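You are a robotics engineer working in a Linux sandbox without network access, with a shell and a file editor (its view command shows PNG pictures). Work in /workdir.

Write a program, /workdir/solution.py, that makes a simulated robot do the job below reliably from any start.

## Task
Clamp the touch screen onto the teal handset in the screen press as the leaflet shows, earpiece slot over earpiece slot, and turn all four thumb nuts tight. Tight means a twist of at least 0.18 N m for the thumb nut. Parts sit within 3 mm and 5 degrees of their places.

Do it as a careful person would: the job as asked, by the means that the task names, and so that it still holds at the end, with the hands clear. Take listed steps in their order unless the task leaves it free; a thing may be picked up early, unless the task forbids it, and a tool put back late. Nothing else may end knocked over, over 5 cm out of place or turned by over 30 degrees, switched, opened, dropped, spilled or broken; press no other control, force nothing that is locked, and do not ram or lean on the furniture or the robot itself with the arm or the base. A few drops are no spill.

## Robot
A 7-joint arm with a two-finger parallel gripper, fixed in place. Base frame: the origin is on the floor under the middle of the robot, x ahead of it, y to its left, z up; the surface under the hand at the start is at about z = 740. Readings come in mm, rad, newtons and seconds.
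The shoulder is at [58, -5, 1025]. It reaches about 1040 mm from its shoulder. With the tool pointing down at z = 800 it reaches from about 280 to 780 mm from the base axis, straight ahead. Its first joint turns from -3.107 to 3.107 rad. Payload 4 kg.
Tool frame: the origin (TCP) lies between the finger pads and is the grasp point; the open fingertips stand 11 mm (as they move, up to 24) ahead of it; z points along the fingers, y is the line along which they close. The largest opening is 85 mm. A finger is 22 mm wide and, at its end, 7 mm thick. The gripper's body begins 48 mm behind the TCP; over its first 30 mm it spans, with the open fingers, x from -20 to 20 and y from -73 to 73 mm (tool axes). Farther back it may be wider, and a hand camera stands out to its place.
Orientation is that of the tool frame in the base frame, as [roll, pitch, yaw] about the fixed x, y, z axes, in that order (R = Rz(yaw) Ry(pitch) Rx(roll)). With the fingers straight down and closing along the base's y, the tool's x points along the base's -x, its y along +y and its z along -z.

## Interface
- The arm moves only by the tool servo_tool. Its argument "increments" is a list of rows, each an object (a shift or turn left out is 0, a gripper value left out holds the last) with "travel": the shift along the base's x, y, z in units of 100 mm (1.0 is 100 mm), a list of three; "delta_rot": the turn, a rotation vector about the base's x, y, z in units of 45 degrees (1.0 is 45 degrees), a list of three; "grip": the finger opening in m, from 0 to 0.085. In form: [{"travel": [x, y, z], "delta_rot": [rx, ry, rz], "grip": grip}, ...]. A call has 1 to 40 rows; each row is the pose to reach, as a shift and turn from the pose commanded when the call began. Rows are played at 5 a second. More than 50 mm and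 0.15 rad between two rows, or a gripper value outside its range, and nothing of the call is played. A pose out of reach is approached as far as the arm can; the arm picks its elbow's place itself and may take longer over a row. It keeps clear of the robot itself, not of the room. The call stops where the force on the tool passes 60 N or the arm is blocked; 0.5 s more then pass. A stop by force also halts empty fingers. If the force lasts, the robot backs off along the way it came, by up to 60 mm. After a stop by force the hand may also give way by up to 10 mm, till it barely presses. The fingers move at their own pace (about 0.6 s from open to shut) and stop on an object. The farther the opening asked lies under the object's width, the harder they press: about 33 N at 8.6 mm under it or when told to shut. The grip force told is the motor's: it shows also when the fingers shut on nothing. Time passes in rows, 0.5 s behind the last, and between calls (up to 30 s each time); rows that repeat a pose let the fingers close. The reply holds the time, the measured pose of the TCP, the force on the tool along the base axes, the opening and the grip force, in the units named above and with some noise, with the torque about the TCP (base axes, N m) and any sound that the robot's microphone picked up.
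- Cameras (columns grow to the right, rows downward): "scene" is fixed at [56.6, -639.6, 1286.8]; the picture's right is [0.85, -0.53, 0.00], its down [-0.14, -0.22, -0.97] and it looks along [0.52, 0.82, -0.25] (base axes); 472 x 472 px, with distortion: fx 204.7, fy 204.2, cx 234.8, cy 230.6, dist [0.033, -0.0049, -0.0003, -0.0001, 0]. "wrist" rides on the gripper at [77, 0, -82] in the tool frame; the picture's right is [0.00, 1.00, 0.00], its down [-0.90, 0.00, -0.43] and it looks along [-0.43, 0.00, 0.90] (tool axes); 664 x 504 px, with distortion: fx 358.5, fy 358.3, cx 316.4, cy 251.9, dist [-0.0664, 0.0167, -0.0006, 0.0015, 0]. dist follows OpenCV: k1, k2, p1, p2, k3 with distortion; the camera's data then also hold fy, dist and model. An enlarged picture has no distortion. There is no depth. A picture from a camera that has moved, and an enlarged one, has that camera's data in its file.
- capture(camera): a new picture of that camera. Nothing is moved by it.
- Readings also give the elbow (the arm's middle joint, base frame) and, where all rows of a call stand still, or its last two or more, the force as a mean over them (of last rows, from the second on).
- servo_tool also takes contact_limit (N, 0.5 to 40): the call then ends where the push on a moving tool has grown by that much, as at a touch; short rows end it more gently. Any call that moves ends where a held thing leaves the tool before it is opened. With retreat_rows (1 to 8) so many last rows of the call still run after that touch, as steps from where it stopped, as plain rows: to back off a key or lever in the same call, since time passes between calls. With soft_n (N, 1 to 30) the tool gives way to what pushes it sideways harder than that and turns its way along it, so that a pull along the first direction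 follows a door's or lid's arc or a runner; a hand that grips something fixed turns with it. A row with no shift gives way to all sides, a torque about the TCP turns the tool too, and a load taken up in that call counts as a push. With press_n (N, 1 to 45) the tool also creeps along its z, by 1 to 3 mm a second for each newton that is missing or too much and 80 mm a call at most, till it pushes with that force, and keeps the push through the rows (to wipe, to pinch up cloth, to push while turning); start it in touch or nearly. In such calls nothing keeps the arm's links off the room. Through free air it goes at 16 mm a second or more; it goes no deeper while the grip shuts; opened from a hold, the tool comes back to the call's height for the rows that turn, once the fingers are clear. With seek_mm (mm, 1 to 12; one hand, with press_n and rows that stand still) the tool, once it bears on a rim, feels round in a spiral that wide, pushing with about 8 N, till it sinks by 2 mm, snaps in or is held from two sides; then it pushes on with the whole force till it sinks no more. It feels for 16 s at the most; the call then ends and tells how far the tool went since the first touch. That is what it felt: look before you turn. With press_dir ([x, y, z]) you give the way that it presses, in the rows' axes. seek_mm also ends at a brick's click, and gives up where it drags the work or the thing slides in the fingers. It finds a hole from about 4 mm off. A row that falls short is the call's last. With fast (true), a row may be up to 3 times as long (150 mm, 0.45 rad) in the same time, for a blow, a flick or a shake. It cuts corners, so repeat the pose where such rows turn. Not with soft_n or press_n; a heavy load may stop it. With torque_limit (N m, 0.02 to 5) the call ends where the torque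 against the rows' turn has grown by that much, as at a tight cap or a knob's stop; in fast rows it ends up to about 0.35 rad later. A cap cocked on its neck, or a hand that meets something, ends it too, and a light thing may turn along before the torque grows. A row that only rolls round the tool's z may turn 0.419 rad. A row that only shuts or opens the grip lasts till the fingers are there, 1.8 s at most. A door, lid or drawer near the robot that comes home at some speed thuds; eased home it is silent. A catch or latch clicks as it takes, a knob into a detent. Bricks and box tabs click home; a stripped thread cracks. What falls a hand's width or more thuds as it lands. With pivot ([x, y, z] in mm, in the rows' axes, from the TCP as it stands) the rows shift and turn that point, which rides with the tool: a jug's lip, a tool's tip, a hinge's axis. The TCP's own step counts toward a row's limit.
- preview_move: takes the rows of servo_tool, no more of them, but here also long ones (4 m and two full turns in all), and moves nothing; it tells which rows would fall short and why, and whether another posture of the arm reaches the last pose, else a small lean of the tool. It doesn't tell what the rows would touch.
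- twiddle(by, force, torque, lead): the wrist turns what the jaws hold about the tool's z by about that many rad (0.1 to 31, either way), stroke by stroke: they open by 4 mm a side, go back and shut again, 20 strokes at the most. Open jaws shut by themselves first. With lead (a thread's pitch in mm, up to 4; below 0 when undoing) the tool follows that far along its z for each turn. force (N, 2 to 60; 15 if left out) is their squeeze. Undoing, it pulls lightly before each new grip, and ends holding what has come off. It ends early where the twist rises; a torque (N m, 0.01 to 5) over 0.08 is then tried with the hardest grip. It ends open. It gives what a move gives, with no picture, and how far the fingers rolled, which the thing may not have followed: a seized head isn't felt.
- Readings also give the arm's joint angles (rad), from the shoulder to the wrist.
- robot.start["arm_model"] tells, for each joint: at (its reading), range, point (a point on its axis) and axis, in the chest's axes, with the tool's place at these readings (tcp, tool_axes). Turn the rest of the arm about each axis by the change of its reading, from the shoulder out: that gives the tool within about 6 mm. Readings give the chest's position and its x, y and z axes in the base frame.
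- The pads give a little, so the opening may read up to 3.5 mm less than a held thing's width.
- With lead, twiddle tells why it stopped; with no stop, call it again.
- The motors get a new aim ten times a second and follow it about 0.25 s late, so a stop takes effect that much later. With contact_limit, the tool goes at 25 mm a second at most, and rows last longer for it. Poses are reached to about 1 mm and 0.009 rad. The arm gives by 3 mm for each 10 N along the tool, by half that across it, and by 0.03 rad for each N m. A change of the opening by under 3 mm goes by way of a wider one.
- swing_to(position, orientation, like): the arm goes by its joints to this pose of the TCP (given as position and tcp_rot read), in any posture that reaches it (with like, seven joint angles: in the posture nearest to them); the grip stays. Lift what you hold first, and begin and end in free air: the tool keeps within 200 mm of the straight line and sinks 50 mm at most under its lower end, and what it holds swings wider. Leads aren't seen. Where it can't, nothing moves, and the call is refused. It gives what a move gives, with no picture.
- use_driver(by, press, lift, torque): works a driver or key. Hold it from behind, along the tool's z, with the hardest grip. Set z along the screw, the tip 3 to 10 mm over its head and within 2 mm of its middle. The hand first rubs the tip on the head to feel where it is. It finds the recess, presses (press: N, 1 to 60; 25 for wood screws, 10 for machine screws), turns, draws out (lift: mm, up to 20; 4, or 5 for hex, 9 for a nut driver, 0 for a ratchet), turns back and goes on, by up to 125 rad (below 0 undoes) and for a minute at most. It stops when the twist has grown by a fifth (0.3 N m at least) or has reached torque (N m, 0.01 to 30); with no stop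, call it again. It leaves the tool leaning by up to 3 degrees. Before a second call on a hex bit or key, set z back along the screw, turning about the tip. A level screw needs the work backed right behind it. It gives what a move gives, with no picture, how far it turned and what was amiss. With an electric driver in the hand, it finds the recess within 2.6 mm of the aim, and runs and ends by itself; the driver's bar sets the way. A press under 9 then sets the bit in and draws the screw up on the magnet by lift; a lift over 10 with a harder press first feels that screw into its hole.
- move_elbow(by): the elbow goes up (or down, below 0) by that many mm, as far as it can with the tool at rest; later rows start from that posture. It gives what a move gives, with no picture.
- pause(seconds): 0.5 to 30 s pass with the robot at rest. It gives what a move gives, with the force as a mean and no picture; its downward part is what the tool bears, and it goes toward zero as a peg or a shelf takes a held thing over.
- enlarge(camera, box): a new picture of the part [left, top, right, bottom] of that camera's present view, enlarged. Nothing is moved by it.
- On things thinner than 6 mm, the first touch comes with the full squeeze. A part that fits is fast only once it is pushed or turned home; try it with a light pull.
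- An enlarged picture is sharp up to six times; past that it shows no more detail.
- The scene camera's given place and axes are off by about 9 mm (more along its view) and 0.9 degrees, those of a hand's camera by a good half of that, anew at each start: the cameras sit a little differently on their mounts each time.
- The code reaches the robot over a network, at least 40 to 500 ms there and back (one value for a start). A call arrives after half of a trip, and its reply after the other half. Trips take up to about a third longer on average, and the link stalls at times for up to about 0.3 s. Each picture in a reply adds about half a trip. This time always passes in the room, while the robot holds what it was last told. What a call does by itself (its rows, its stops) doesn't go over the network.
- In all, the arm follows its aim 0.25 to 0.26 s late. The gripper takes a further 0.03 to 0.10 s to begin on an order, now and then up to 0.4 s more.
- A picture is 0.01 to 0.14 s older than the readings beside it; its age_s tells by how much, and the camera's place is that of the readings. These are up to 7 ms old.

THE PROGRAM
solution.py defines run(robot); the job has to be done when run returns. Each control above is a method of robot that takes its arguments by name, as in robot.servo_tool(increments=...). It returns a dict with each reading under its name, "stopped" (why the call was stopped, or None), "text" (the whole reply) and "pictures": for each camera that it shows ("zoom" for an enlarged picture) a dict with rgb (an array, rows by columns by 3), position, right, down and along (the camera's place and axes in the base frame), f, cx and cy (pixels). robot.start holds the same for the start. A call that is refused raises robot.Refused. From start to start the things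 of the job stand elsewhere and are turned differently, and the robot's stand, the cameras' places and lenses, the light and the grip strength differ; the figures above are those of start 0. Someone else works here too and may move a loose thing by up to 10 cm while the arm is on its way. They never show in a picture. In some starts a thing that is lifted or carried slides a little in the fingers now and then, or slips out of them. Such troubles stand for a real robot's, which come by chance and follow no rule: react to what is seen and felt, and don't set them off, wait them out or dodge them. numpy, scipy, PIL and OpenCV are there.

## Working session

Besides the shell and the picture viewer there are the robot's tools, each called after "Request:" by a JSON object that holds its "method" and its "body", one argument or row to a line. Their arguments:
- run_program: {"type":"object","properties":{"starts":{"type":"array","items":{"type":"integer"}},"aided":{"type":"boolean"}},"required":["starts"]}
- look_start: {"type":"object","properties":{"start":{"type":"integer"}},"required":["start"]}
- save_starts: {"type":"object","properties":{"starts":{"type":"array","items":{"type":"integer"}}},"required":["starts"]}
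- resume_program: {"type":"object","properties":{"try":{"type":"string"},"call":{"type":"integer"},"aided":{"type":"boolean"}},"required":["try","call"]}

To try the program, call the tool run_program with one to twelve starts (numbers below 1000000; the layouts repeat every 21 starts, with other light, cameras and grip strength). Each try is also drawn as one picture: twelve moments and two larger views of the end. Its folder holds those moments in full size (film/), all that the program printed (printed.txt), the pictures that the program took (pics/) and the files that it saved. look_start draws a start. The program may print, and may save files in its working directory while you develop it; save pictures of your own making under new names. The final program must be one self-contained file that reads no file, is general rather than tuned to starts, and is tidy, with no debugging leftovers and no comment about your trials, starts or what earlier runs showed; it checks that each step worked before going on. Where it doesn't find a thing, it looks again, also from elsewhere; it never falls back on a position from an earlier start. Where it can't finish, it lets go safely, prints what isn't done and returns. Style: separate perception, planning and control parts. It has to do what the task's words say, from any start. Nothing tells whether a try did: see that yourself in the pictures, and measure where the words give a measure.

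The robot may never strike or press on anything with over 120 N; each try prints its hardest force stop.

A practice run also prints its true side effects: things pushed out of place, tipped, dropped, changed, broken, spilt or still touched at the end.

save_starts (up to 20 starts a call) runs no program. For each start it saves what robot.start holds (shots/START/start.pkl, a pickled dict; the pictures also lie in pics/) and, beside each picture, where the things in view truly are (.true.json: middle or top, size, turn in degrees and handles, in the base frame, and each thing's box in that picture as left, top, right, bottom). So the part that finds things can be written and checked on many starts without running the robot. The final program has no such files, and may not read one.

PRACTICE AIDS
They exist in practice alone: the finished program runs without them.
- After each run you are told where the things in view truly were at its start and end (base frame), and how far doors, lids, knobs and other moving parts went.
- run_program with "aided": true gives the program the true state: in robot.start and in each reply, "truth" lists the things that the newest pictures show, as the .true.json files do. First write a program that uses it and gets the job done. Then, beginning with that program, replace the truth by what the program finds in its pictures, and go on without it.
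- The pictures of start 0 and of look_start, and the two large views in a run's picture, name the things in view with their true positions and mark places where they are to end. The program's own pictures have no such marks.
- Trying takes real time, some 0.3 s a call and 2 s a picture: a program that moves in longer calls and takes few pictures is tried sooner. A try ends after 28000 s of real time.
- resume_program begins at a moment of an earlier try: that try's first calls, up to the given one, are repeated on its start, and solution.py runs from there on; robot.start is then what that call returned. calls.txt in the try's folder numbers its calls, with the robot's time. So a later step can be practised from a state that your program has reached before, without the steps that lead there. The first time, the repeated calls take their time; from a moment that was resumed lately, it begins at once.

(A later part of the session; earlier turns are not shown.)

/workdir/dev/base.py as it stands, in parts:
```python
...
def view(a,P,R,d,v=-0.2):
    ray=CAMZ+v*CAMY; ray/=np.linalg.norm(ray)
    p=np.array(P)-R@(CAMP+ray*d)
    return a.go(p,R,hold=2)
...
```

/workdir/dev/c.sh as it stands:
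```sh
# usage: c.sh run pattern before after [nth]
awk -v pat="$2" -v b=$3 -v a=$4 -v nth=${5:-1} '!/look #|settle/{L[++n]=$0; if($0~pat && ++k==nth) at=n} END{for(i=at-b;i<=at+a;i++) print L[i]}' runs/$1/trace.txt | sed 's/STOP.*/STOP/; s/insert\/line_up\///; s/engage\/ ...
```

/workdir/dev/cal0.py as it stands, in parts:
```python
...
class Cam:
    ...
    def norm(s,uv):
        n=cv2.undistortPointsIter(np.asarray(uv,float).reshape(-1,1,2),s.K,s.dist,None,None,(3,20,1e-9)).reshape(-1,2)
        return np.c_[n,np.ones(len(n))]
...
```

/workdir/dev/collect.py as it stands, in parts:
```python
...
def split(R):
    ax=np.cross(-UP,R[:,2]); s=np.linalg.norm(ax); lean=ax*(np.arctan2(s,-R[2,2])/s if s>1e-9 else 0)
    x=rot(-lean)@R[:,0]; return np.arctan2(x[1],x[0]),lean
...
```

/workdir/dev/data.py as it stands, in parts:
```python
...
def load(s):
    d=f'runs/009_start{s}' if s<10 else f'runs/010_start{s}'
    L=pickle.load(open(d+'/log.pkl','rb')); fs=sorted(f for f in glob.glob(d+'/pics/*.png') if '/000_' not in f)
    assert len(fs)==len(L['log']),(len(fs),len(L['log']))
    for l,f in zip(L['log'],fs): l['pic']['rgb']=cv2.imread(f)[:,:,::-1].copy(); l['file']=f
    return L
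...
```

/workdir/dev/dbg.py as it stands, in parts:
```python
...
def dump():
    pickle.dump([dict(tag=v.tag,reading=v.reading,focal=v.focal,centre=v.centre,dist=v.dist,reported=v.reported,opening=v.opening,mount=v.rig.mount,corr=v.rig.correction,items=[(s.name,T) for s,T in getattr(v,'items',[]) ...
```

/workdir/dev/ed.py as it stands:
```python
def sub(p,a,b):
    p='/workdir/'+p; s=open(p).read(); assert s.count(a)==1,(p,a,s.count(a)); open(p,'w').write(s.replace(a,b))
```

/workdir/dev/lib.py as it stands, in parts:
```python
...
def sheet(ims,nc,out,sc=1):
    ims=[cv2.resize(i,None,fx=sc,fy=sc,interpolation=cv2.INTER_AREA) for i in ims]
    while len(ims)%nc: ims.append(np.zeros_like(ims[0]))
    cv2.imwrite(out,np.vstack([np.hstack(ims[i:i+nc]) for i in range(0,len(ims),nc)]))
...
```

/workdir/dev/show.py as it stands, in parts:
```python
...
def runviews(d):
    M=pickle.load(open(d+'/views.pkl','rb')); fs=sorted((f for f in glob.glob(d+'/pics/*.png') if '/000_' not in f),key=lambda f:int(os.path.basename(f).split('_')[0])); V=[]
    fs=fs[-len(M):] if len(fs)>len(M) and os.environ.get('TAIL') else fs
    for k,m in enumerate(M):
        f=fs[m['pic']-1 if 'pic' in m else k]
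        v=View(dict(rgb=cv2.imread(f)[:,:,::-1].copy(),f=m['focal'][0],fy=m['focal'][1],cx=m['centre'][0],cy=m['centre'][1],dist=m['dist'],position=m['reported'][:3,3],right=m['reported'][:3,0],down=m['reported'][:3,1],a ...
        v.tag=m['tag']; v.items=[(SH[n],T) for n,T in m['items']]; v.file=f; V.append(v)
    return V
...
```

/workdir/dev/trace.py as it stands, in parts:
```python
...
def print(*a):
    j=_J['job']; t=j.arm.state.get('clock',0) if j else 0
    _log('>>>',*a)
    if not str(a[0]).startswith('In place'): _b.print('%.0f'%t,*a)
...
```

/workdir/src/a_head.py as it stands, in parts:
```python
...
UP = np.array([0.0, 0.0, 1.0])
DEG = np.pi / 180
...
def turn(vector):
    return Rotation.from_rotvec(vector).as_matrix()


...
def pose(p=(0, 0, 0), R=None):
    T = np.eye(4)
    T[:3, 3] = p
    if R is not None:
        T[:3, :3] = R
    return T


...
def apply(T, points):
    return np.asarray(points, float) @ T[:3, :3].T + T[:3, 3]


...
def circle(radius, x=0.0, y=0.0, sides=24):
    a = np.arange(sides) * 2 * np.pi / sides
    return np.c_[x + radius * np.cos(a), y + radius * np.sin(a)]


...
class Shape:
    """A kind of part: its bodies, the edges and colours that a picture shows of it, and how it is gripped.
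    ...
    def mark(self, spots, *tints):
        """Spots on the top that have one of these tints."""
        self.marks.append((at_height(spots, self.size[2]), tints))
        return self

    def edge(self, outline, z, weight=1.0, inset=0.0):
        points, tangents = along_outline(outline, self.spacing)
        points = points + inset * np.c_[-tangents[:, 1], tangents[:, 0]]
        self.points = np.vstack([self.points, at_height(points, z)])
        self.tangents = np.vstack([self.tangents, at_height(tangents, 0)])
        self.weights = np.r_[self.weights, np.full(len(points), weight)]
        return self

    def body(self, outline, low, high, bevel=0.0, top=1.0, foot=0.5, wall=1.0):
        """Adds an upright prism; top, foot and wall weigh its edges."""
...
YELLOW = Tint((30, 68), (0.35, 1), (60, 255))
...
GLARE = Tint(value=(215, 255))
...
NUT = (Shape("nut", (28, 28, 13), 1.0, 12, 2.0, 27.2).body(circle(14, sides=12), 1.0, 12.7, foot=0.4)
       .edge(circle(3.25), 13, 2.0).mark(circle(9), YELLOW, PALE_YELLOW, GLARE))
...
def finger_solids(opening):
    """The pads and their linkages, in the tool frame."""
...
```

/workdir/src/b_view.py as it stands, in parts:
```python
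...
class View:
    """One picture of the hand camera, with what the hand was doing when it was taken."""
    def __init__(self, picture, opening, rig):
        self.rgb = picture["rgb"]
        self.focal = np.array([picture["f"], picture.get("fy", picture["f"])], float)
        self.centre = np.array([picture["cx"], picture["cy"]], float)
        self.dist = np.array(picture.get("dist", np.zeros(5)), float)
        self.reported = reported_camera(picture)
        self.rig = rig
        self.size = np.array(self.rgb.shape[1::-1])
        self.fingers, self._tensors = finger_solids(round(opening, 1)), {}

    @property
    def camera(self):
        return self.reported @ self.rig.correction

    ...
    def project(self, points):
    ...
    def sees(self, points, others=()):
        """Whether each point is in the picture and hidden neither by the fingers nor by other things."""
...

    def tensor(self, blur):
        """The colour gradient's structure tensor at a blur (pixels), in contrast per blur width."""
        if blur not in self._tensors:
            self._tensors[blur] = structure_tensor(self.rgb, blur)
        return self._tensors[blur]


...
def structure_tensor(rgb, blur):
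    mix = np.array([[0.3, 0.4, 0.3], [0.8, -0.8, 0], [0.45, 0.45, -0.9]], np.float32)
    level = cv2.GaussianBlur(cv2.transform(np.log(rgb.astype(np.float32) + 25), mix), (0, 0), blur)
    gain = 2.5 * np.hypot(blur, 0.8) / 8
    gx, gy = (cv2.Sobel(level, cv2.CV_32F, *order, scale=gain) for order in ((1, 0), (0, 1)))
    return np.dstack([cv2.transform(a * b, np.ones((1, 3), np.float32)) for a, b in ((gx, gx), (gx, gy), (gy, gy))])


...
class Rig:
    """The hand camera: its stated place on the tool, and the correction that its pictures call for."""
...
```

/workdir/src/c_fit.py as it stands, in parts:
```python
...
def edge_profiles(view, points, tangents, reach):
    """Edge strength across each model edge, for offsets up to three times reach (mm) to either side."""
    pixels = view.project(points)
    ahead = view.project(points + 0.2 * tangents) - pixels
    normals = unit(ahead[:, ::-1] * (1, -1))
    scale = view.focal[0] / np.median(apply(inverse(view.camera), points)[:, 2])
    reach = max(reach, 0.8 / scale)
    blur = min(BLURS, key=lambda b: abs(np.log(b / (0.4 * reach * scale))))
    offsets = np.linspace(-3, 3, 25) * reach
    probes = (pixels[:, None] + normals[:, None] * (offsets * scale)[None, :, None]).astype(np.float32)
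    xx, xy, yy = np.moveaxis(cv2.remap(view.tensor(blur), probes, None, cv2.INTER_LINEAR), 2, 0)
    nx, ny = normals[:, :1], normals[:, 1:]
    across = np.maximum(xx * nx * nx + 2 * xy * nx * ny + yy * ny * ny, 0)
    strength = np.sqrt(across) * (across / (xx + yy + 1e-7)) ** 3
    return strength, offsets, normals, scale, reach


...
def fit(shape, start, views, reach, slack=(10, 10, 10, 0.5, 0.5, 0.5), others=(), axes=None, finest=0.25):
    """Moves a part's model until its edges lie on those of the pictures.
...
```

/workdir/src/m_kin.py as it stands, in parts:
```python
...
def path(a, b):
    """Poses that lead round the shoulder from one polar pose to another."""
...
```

View /workdir/runs/022_start27/film.png

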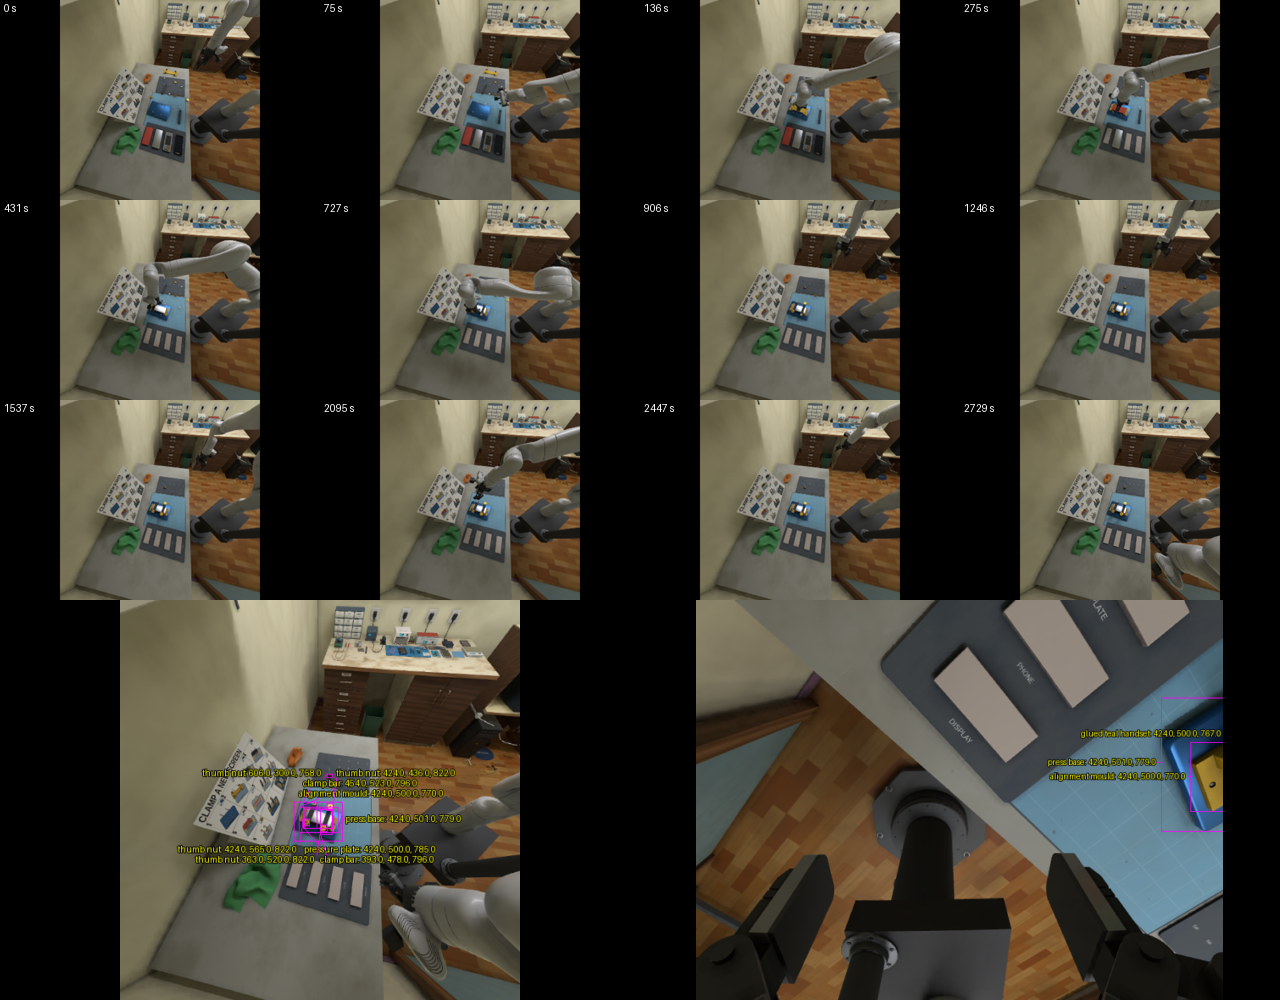

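```bash
cd /workdir; W=160 sh dev/c.sh 022_start35 "askew" 12 1;  echo; grep -B6 "askew" runs/022_start35/trace.txt | grep "fit" | sed 's/  */ /g; s/engage.line_up.//' | tail -15
```

```text
 grasp nut polar [ 15.8 334.58 768.27 76.05 15.53 -3.86] open 40 cost 1.5 held [ -6.73 -0. 27.08 0.02 -16. 0. ]
 439 753.5 pick/travel r17 [382.37 90.59 814.69] y92 F [-0.3 -0.7 -0.5] Mz 0.0 w 40.5 gf 0.1 
 440 755.0 pick/travel r3 [382.37 90.49 814.59] y92 F [-0.07 -0.16 -0.06] Mz -0.01 w 40.5 gf 0.1 
 fit nut pick moved [ 0.5 -0.09 -0.13 -0.03 0. 0.1 ] sup 0.74 n 164
 442 759.1 pick/feel r11 [380.02 90.93 769.96] y92 F [ 0.1 -0.1 -0.1] Mz -0.01 w 40.5 gf 0.2 
 445 762.9 pick/close_on/grip r1 [383.12 91.03 768.56] y92 F [0.02 0.15 0.24] Mz -0.03 w 25.8 gf 30.4 
 446 767.2 line_up/carry/travel r16 [750.12 249.83 871.26] y92 F [ 0.3 -0.4 1.2] Mz 0.0 w 25.8 gf 30.7 
 fit nut measure_load moved [ 0.18 -0.06 -0.26 0.02 0.39 -7.15] sup 0.68 n 114
 fit nut measure_load moved [-0.81 -0.16 -1.28 -0.11 3.18 -7.69] sup 0.72 n 115
 fit nut measure_load moved [-2.39 -0.64 -0.36 -3.05 11.03 -7.41] sup 0.72 n 115
 fit nut measure_load moved [ 0.9 0.29 -2.02 2.66 -4.66 -8.21] sup 0.73 n 123
 fit base track_press moved [-0.57 0.53 0. 0. -0. -0.04] sup 0.62 n 126
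>>> Setback: the nut lies askew in the fingers.
 449 774.1 park/carry/travel r21 [575.9 214.08 876.49] y-14 F [-0.8 1.1 -0.4] Mz -0.01 w 25.8 gf 31.3 

 fit nut measure_load moved [-0.1 -0.12 -0.06 0.01 0.27 -0.06] sup 0.69 n 129
 fit nut measure_load moved [-0.91 -0.22 -0.91 -0.07 2.44 -0.2 ] sup 0.73 n 130
 fit nut measure_load moved [-2.45 -0.63 0.08 -2.21 10.44 -0.23] sup 0.72 n 130
 fit nut measure_load moved [ 0.72 0.22 -1.81 2.1 -5.45 -0.19] sup 0.72 n 131
 fit base track_press moved [-0.42 0.19 0.01 -0. 0. 0.14] sup 0.62 n 131
 fit nut measure_load moved [-0.24 -0.13 0.24 -0.08 0.17 -0.33] sup 0.70 n 129
 fit nut measure_load moved [-1.04 -0.29 -0.66 -0.43 2.22 -0.54] sup 0.72 n 139
 fit nut measure_load moved [-2.53 -0.73 0.16 -2.79 10.31 -0.49] sup 0.73 n 130
 fit nut measure_load moved [ 0.44 0.12 -1.44 1.82 -5.6 -0.63] sup 0.71 n 142
 fit base track_press moved [-0.54 -0.11 0.01 -0. -0. 0.06] sup 0.62 n 133
 fit nut measure_load moved [ 0.61 0.15 -1.02 -0.1 0.67 8.05] sup 0.63 n 113
 fit nut measure_load moved [-0.17 -0.03 -1.67 -0.49 3.38 8.09] sup 0.69 n 115
 fit nut measure_load moved [-1.73 -0.39 -0.83 -1.78 11.56 7.92] sup 0.69 n 115
 fit nut measure_load moved [ 1.36 0.21 -2.61 0.24 -4.29 8.05] sup 0.68 n 114
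 fit base track_press moved [-0.85 0.44 -0.01 0. 0. 0.02] sup 0.59 n 129
```

```bash
cd /workdir; W=160 sh dev/c.sh 022_start27 "missed the bar" 9 12; echo; W=160 sh dev/c.sh 022_start34 "missed the collar" 9 14; echo;  W=160 sh dev/c.sh 022_start27 "nut has left" 9 10
```

```text
 243 366.2 inspect/views_from/travel r3 [202.65 388.89 864.16] y61 F [ 0.35 0.1 -0.01] Mz 0.01 w 85.2 gf 0.0 
 examine bar at [266.77 380.54 740.65] yaw 131.4 tilt 0.1 moved [ 0.04 -0.14 0.58] sup 0.64 lik 1.00
 grasp bar polar [ 61.48 433.08 766.8 69.89 0. 0. ] open 33 cost 0.1 held [ 0. 0. 26.15 -0. 0.05 -0. ]
 245 371.8 pick/travel r14 [265.23 380.54 816.99] y132 F [-0.3 0.5 0. ] Mz 0.03 w 32.8 gf 0.2 
 246 373.1 pick/travel/raise_elbow move_elbow r0 [265.13 380.44 817.18] y132 F [-0.6 0.3 0.3] Mz -0.03 w 32.8 gf 0.1 
 fit bar pick moved [ 0.14 -0.07 -0.03 0.02 -0.11 -0.07] sup 0.60 n 192
 248 376.8 pick/feel r12 [265.59 379.28 766.42] y131 F [-0.1 1.8 -0.4] Mz -0.01 w 32.8 gf 0.1 
 251 380.2 pick/close_on/grip r1 [267.19 379.58 766.82] y131 F [-0.32 -0.15 0.03] Mz 0.02 w 7.0 gf 0.1 
 252 381.4 pick/grip r1 [267.19 379.58 766.82] y131 F [-0.02 0. -0.05] Mz 0.02 w 33.3 gf 0.0 
>>> Setback: the fingers missed the bar.
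 253 383.0 free_hand/rise/travel r4 [268.99 380.98 868.42] y131 F [-0.8 0.1 0.5] Mz -0.02 w 33.3 gf 0.0 
 254 386.4 inspect/views_from/travel r13 [355.73 505.71 918.34] y54 F [ 0.2 -1.3 -0.3] Mz 0.0 w 85.2 gf 0.1 
 256 388.9 inspect/views_from/travel r5 [450.61 433.3 922.85] y54 F [-0.2 0. 1. ] Mz 0.0 w 85.2 gf 0.0 
 examine base at [425.66 500.81 739.67] yaw 35.9 tilt 0.1 moved [ 0.23 -0.12 -0.23] sup 0.55 lik 0.99
=== state 257 clamp bar 1
 258 392.5 inspect/views_from/travel r7 [309.97 328.87 865.36] y61 F [-0.9 -0.2 -0.3] Mz 0.0 w 85.2 gf 0.1 
 260 394.8 inspect/views_from/travel r5 [200.7 385.06 863.17] y62 F [-1. 0.4 -0.1] Mz 0.02 w 85.2 gf 0.0 
 examine bar at [267.14 379.55 746.85] yaw 135.0 tilt 0.5 moved [ 0.41 -1.02 6.2 ] sup 0.07 lik 0.00
>>> The bar is not where it was expected; looking for it.
 262 399.2 search_about/views_from/travel r8 [356.4 375.96 931.22] y61 F [ 0.4 -0.3 0.2] Mz -0.04 w 85.2 gf 0.1 
 264 401.5 search_about/views_from/travel r6 [214.97 455.62 933. ] y61 F [ 0.2 -0.1 -0.6] Mz -0.01 w 85.2 gf 0.0 
 265 402.9 search_about/views_from/travel r3 [215.27 455.42 933. ] y61 F [ 0.09 0.08 -0.07] Mz 0.01 w 85.2 gf 0.0 

 389 628.1 inspect/views_from/travel r14 [621.83 256.02 862.85] y19 F [-0.1 -0.3 -0.6] Mz -0.01 w 85.1 gf 0.0 
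 391 630.4 inspect/views_from/travel r5 [658.76 141.77 867.77] y19 F [ 1.2 -0.4 0.4] Mz -0.03 w 85.1 gf 0.0 
 examine collar at [695.28 217.45 740.22] yaw -37.7 tilt 0.0 moved [ 0.03 -0.17 0.47] sup 0.74 lik 1.00
 grasp collar polar [ 18.9 671.47 765.93 -11.55 0. 0. ] open 31 cost 0.0 held [-0. -0. 25.72 0.01 -0.01 0. ]
 393 635.5 pick/travel r9 [693.73 217.24 815.51] y8 F [ 0.9 -0.5 -0.4] Mz 0.0 w 31.6 gf 0.1 
 fit collar pick moved [-0.04 -0.17 -0.03 0. 0.02 -0.72] sup 0.75 n 151
 395 639.2 pick/feel r11 [698.22 217.63 765.92] y7 F [-0.9 0.2 -0.5] Mz 0.01 w 31.6 gf 0.2 
 398 643.0 pick/close_on/grip r1 [694.83 217.83 765.32] y8 F [-0.04 0.13 -0.2 ] Mz -0.01 w 5.1 gf 0.0 
 399 644.2 pick/grip r1 [694.83 217.83 765.12] y8 F [0.02 0.04 0.02] Mz -0.01 w 31.1 gf 0.1 
>>> Setback: the fingers missed the collar.
 400 646.7 free_hand/rise/travel r4 [696.93 219.73 869.42] y8 F [0.4 0.7 0.4] Mz 0.01 w 31.1 gf 0.2 
 401 651.0 inspect/views_from/travel r13 [441.56 487.03 917.82] y58 F [ 0.7 -1.2 0.7] Mz 0.01 w 85.4 gf 0.0 
 403 653.3 inspect/views_from/travel r5 [338.5 552.3 923.7] y58 F [0.4 0.7 0.2] Mz -0.02 w 85.4 gf 0.0 
 404 654.7 inspect/views_from/travel r3 [338.8 552.1 923.6] y58 F [ 0.12 0.06 -0.3 ] Mz -0.01 w 85.4 gf 0.0 
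 examine base at [422.61 571.63 739.21] yaw -105.2 tilt 0.1 moved [-0.36 -0.1 -0.04] sup 0.59 lik 0.53
=== state 405 collar 4
 406 660.8 inspect/views_from/travel r13 [621.92 256.64 862.3 ] y19 F [ 0.1 -0.1 0.3] Mz 0.01 w 85.4 gf 0.2 
 407 662.2 inspect/views_from/travel r3 [621.82 257.04 862.6 ] y19 F [-0.18 0.23 0.02] Mz -0.01 w 85.4 gf 0.0 
 409 664.5 inspect/views_from/travel r5 [658.73 141.48 866.54] y19 F [-0.2 0.1 -0.8] Mz 0.0 w 85.4 gf 0.1 
 examine collar at [694.52 219.88 742.77] yaw -39.0 tilt 0.0 moved [-0.77 2.43 2.55] sup 0.02 lik 1.00
>>> The collar is not where it was expected; looking for it.
 411 669.7 search_about/views_from/travel r4 [712.09 137.22 929.26] y19 F [ 1.3 -0.5 -0.5] Mz 0.0 w 85.4 gf 0.1 
 413 672.2 search_about/views_from/travel r6 [662.91 290.21 930.88] y19 F [-0.3 0.1 0.3] Mz 0.01 w 85.4 gf 0.0 
 415 674.6 search_about/views_from/travel r5 [553.22 252.24 932.52] y19 F [-0.3 0.3 -0.3] Mz 0.01 w 85.4 gf 0.1 

 559 841.8 inspect/views_from/travel r5 [551.65 163.42 863.67] y25 F [0. 0. 0.1] Mz -0.01 w 85.3 gf 0.1 
 560 843.2 inspect/views_from/travel r3 [551.55 163.72 864.07] y25 F [-0.15 0.01 0.15] Mz 0.0 w 85.3 gf 0.0 
 examine nut at [549.45 228.24 745.7 ] yaw 25.1 tilt 0.0 moved [0.11 0.39 0.47] sup 0.72 lik 1.00
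 grasp nut polar [ 25. 540.05 771.48 0.06 0. 0. ] open 40 cost 0.3 held [-0. -0. 25.78 0. -0.02 0. ]
 562 848.3 pick/travel r8 [547.06 227.09 820.98] y25 F [-0.5 -0.3 -0.3] Mz -0.03 w 40.9 gf 0.0 
 fit nut pick moved [ 0.02 -0.08 -0.03 0. 0.03 0.09] sup 0.73 n 172
 564 851.8 pick/feel r11 [549.54 226.92 771.53] y25 F [0.1 0.3 0.6] Mz 0.03 w 40.9 gf 0.1 
 567 855.6 pick/close_on/grip r1 [550.44 228.02 771.83] y25 F [0.07 0.41 0.1 ] Mz 0.01 w 26.3 gf 22.8 
 568 858.0 line_up/carry/travel r25 [530.91 288.86 869.93] y53 F [-1.1 0.8 0.6] Mz -0.02 w 14.7 gf 0.0 STOP
>>> Setback: the nut has left the fingers.
 569 859.1 free_hand/rise/travel r2 [531.81 286.97 870.23] y53 F [ 0.8 -0.1 -0.2] Mz -0.02 w 14.7 gf 0.0 
 570 861.4 inspect/views_from/travel r7 [452.79 434.42 918.97] y54 F [ 0.4 -1. -0.4] Mz -0.01 w 85.0 gf 0.0 
 572 863.6 inspect/views_from/travel r5 [353.99 503.6 921.11] y54 F [ 0.1 -0.7 -0.1] Mz 0.0 w 85.0 gf 0.0 
 examine base at [425.05 501.26 739.58] yaw 35.9 tilt 0.5 moved [ 0.04 0.08 -0.27] sup 0.59 lik 0.95
=== state 573 nut 3
 574 867.8 inspect/views_from/travel r9 [477.72 326.26 865.19] y32 F [ 0.7 -0.2 -0.2] Mz -0.02 w 85.0 gf 0.1 
 576 870.1 inspect/views_from/travel r5 [539.12 222.08 865.63] y31 F [ 0.1 -0.1 1.2] Mz 0.02 w 85.0 gf 0.1 
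 examine nut at [535.22 294.18 755.9 ] yaw 59.4 tilt 0.0 moved [ 4.71 5.92 15.47] sup 0.05 lik 0.00
>>> The nut is not where it was expected; looking for it.
 578 874.9 search_about/views_from/travel r4 [603.78 242.36 930.24] y31 F [-0.5 0. -0.7] Mz -0.01 w 85.0 gf 0.1 
```

```bash
cd /workdir; export OMP_NUM_THREADS=1; cat > dev/t1.py <<'E'
from show import *
d='runs/022_start27'
M=pickle.load(open(d+'/views.pkl','rb')); print(len(M))
import show
fs=sorted((f for f in glob.glob(d+'/pics/*.png') if '/000_' not in f),key=lambda f:int(os.path.basename(f).split('_')[0])); print(len(fs))
P=np.array([606,300,758.]); out=[]
for k,m in enumerate(M):
    if m['call']<568: continue
    v=View(dict(rgb=np.zeros((504,664,3),np.uint8),f=m['focal'][0],fy=m['focal'][1],cx=m['centre'][0],cy=m['centre'][1],dist=m['dist'],position=m['reported'][:3,3],right=m['reported'][:3,0],down=m['reported'][:3,1],along=m['reported'][:3,2]),m['opening'],Rig(m['mount'],m['corr']))
    if v.sees(P[None])[0]: out.append((v.focal[0]/np.linalg.norm(v.camera[:3,3]-P),k,m['pic'],v.project(P),m['tag']))
out.sort(key=lambda o:-o[0]); ims=[]; seen=set()
for s,k,pic,u,tag in out:
    key=tuple((u/25).round())
    if key in seen or pic>len(fs): continue
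    seen.add(key); im=cv2.imread(fs[pic-1]); r=int(30*s)
    ims.append(cv2.resize(cv2.getRectSubPix(im,(2*r,2*r),tuple(u)),(300,300),interpolation=cv2.INTER_CUBIC)); print(k,'%.1f'%s,tag,end='; ')
    if len(ims)==10: break
sheet(ims,5,'view/a.png',1)
E
python3 dev/t1.py; grep -n "recognised\|examine nut" runs/022_start27/trace.txt | sed -n 4,18p | cut -c1-150
```

```text
592
593
570 1.4 locate/search_all/views_from; 250 1.4 locate/search_all/views_from; 450 1.4 locate/search_all/views_from; 428 1.4 locate/search_all/views_from; 157 1.4 locate/search_about/views_from; 530 1.4 locate/search_all/views_from; 158 1.3 locate/search_about/views_from; 283 1.1 locate/search_all/views_from; 343 1.1 locate/search_all/views_from; 534 1.0 locate/search_all/views_from; 651:       examine nut at [601.02 147.56 745.99] yaw 15.4 tilt 0.0 moved [0.13 0.13 1.04] sup 0.71 lik 1.00
705:       examine nut at [349.73 195.   741.44] yaw -15.3 tilt 0.0 moved [0.49 0.2  1.06] sup 0.67 lik 1.00
759:       examine nut at [594.74 486.46 740.53] yaw 3.2 tilt 0.0 moved [-0.14 -0.53  0.2 ] sup 0.70 lik 1.00
786:       examine nut at [549.45 228.24 745.7 ] yaw 25.1 tilt 0.0 moved [0.11 0.39 0.47] sup 0.72 lik 1.00
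808:       examine nut at [535.22 294.18 755.9 ] yaw 59.4 tilt 0.0 moved [ 4.71  5.92 15.47] sup 0.05 lik 0.00
821:       recognised [('nut', [522.0, 489.0, 833.0])]
828:       examine nut at [523.36 481.42 821.22] yaw 8.9 tilt 69.7 moved [-2.37 -2.81 -9.25] sup 0.31 lik 0.44
882:       recognised [('nut', [464.0, 266.0, 745.0])]
889:       examine nut at [466.27 264.09 744.64] yaw -4.0 tilt 33.0 moved [0.06 0.06 5.23] sup 0.67 lik 1.00
916:       examine nut at [549.69 228.9  745.63] yaw 53.0 tilt 0.0 moved [0.07 1.31 0.2 ] sup 0.72 lik 1.00
1020:       recognised []
1067:       recognised []
1129:       recognised []
1183:       recognised []
1243:       recognised []
```

View /workdir/view/a.png

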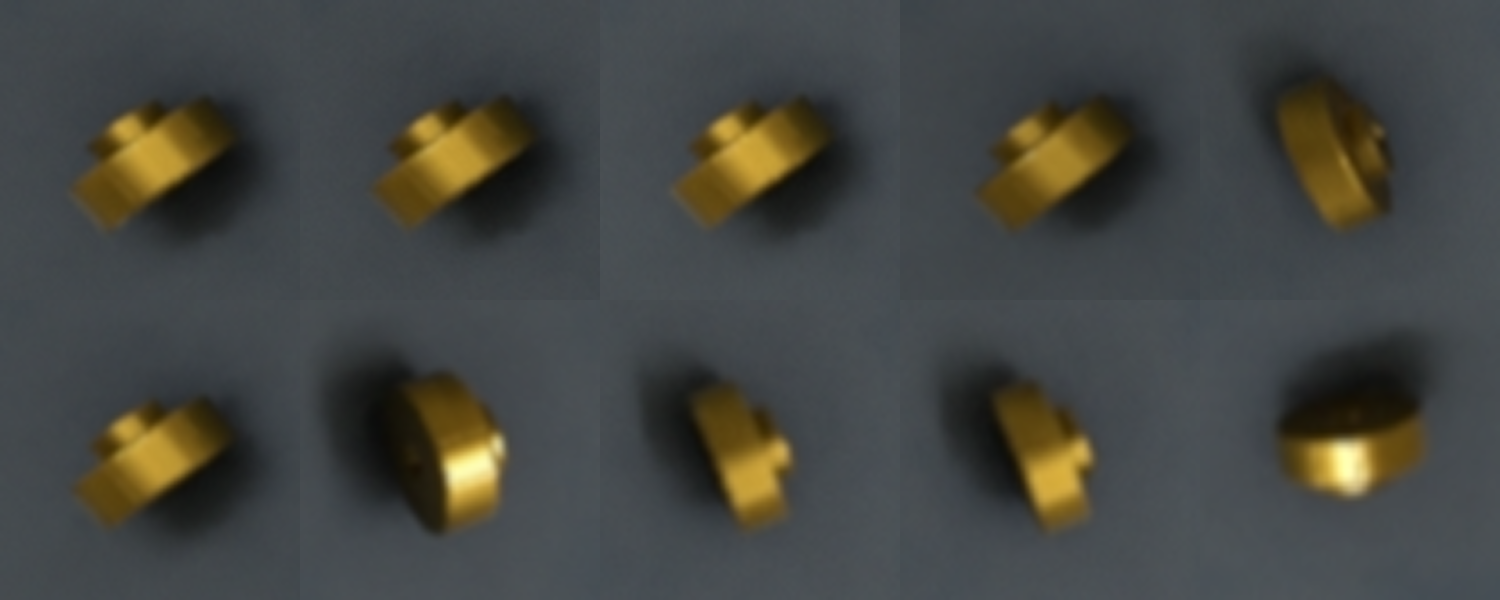

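```bash
cd /workdir/dev; export OMP_NUM_THREADS=1; cp -r ../src ../src_022; cat > e1.py <<'E'
from ed import sub
sub('src/b_view.py','''        self.fingers, self._tensors = finger_solids(round(opening, 1)), {}
''','''        self.fingers = finger_solids(round(opening, 1))
''')
sub('src/b_view.py','''    def tensor(self, blur):
        """The colour gradient's structure tensor at a blur (pixels), in contrast per blur width."""
        if blur not in self._tensors:
            self._tensors[blur] = structure_tensor(self.rgb, blur)
        return self._tensors[blur]
''','''    def tensor_at(self, pixels, blur):
        """The colour gradient's structure tensor at a grid of pixels, in contrast per blur width."""
        low = np.clip(pixels.min(axis=(0, 1)) - 3 * blur - 2, 0, self.size - 1).astype(int) // 48 * 48
        high = np.clip(pixels.max(axis=(0, 1)) + 3 * blur + 2, 0, self.size - 1).astype(int) // 48 * 48 + 48
        return cv2.remap(tensor_tile(self, blur, *low, *high), np.float32(pixels - low), None, cv2.INTER_LINEAR)


@functools.lru_cache(maxsize=24)
def tensor_tile(view, blur, left, top, right, bottom):
    return structure_tensor(view.rgb[top:bottom, left:right], blur)
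''')
sub('src/c_fit.py','''    probes = (pixels[:, None] + normals[:, None] * (offsets * scale)[None, :, None]).astype(np.float32)
    xx, xy, yy = np.moveaxis(cv2.remap(view.tensor(blur), probes, None, cv2.INTER_LINEAR), 2, 0)
''','''    probes = pixels[:, None] + normals[:, None] * (offsets * scale)[None, :, None]
    xx, xy, yy = np.moveaxis(view.tensor_at(probes, blur), 2, 0)
''')
E
python3 e1.py; cd ..; python3 dev/tmem.py; cat > dev/t1.py <<'E'
from show import *
def nut(low,hub=8,top=12.7,r=14):
    return (Shape("nut", (28, 28, 13), 1.0, 12, 2.0, 27.2).body(circle(r, sides=12), low, top, foot=0.5).body(circle(hub),0,low+0.2,top=0,foot=0.6).edge(circle(3.25), 13, 2.0).mark(circle(9), YELLOW, GLARE))
S=[]
for d in ('runs/022_start35','runs/022_start34','runs/021_start3'):
    V=runviews(d)
    for a,b in zip(V,V[1:]):
        if 'inspect' in a.tag and a.items and b.items and a.items[0][0] is NUT and b.items[0][0] is NUT and 'inspect' in b.tag and np.allclose(a.items[0][1],b.items[0][1]): S.append(([a,b],a.items[0][1]))
        if 'measure_load' in a.tag and a.items[0][0] is NUT: S.append(([a],a.items[0][1]))
print(len(S))
for low in (1,2,3,3.5,4,4.3,4.6,5,5.5):
    N=nut(low); s=[fit(N,T,v,0.6,(.3,.3,.3,.002,.002,.1)).support for v,T in S]
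    print(low,'%.3f %.3f'%(np.mean([x for x,(v,T) in zip(s,S) if len(v)==1]),np.mean([x for x,(v,T) in zip(s,S) if len(v)==2])))
V=runviews('runs/022_start27'); W=[v for v in V[157:161]+V[240:262] if v.sees(np.array([[606,300,758.]]))[0]]; print(len(W))
for v in W: v.rig=W[0].rig
pickle.dump(W,open('/tmp/w.pkl','wb')) if 0 else 0
best=max((fit(nut(4.3),pose((606,300,758),turn(UP*y*DEG)@turn([0,np.pi/2,0]))@pose(-UP*6.5),W,4) for y in range(0,360,30)),key=lambda r:r.support)
print(best.support,apply(best.T,UP*6.5),best.T[:3,2])
for hub in (6,6.5,7,7.5,8,8.5): print(hub,[round(fit(nut(l,hub),best.T,W,1).support,3) for l in (3.5,4,4.5,5)])
E
python3 dev/t1.py
```

```text
imports 99.01953125
views 125.453125
calibrate rss 290 peak 347 cpu 21.3
leaflet rss 291 peak 291 cpu 0.6
mosaic rss 305 peak 364 cpu 4.3
recognise rss 307 peak 306 cpu 21.4
16 [('collar', np.float64(383.0), np.float64(382.0), np.float64(744.0)), ('collar', np.float64(341.0), np.float64(428.0), np.float64(745.0)), ('handset', np.float64(145.0), np.float64(682.0), np.float64(757.0))]
38
1 0.661 0.706
2 0.672 0.715
3 0.704 0.737
3.5 0.724 0.749
4 0.733 0.755
4.3 0.733 0.755
4.6 0.729 0.752
5 0.715 0.745
5.5 0.694 0.733
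8
0.471967123471704 [605.77 300.4  758.7 ] [-0.8   0.6  -0.03]
6 [np.float64(0.49), np.float64(0.494), np.float64(0.476), np.float64(0.448)]
6.5 [np.float64(0.496), np.float64(0.494), np.float64(0.489), np.float64(0.447)]
7 [np.float64(0.494), np.float64(0.493), np.float64(0.479), np.float64(0.457)]
7.5 [np.float64(0.487), np.float64(0.48), np.float64(0.475), np.float64(0.454)]
8 [np.float64(0.479), np.float64(0.474), np.float64(0.463), np.float64(0.45)]
8.5 [np.float64(0.471), np.float64(0.466), np.float64(0.453), np.float64(0.443)]
```

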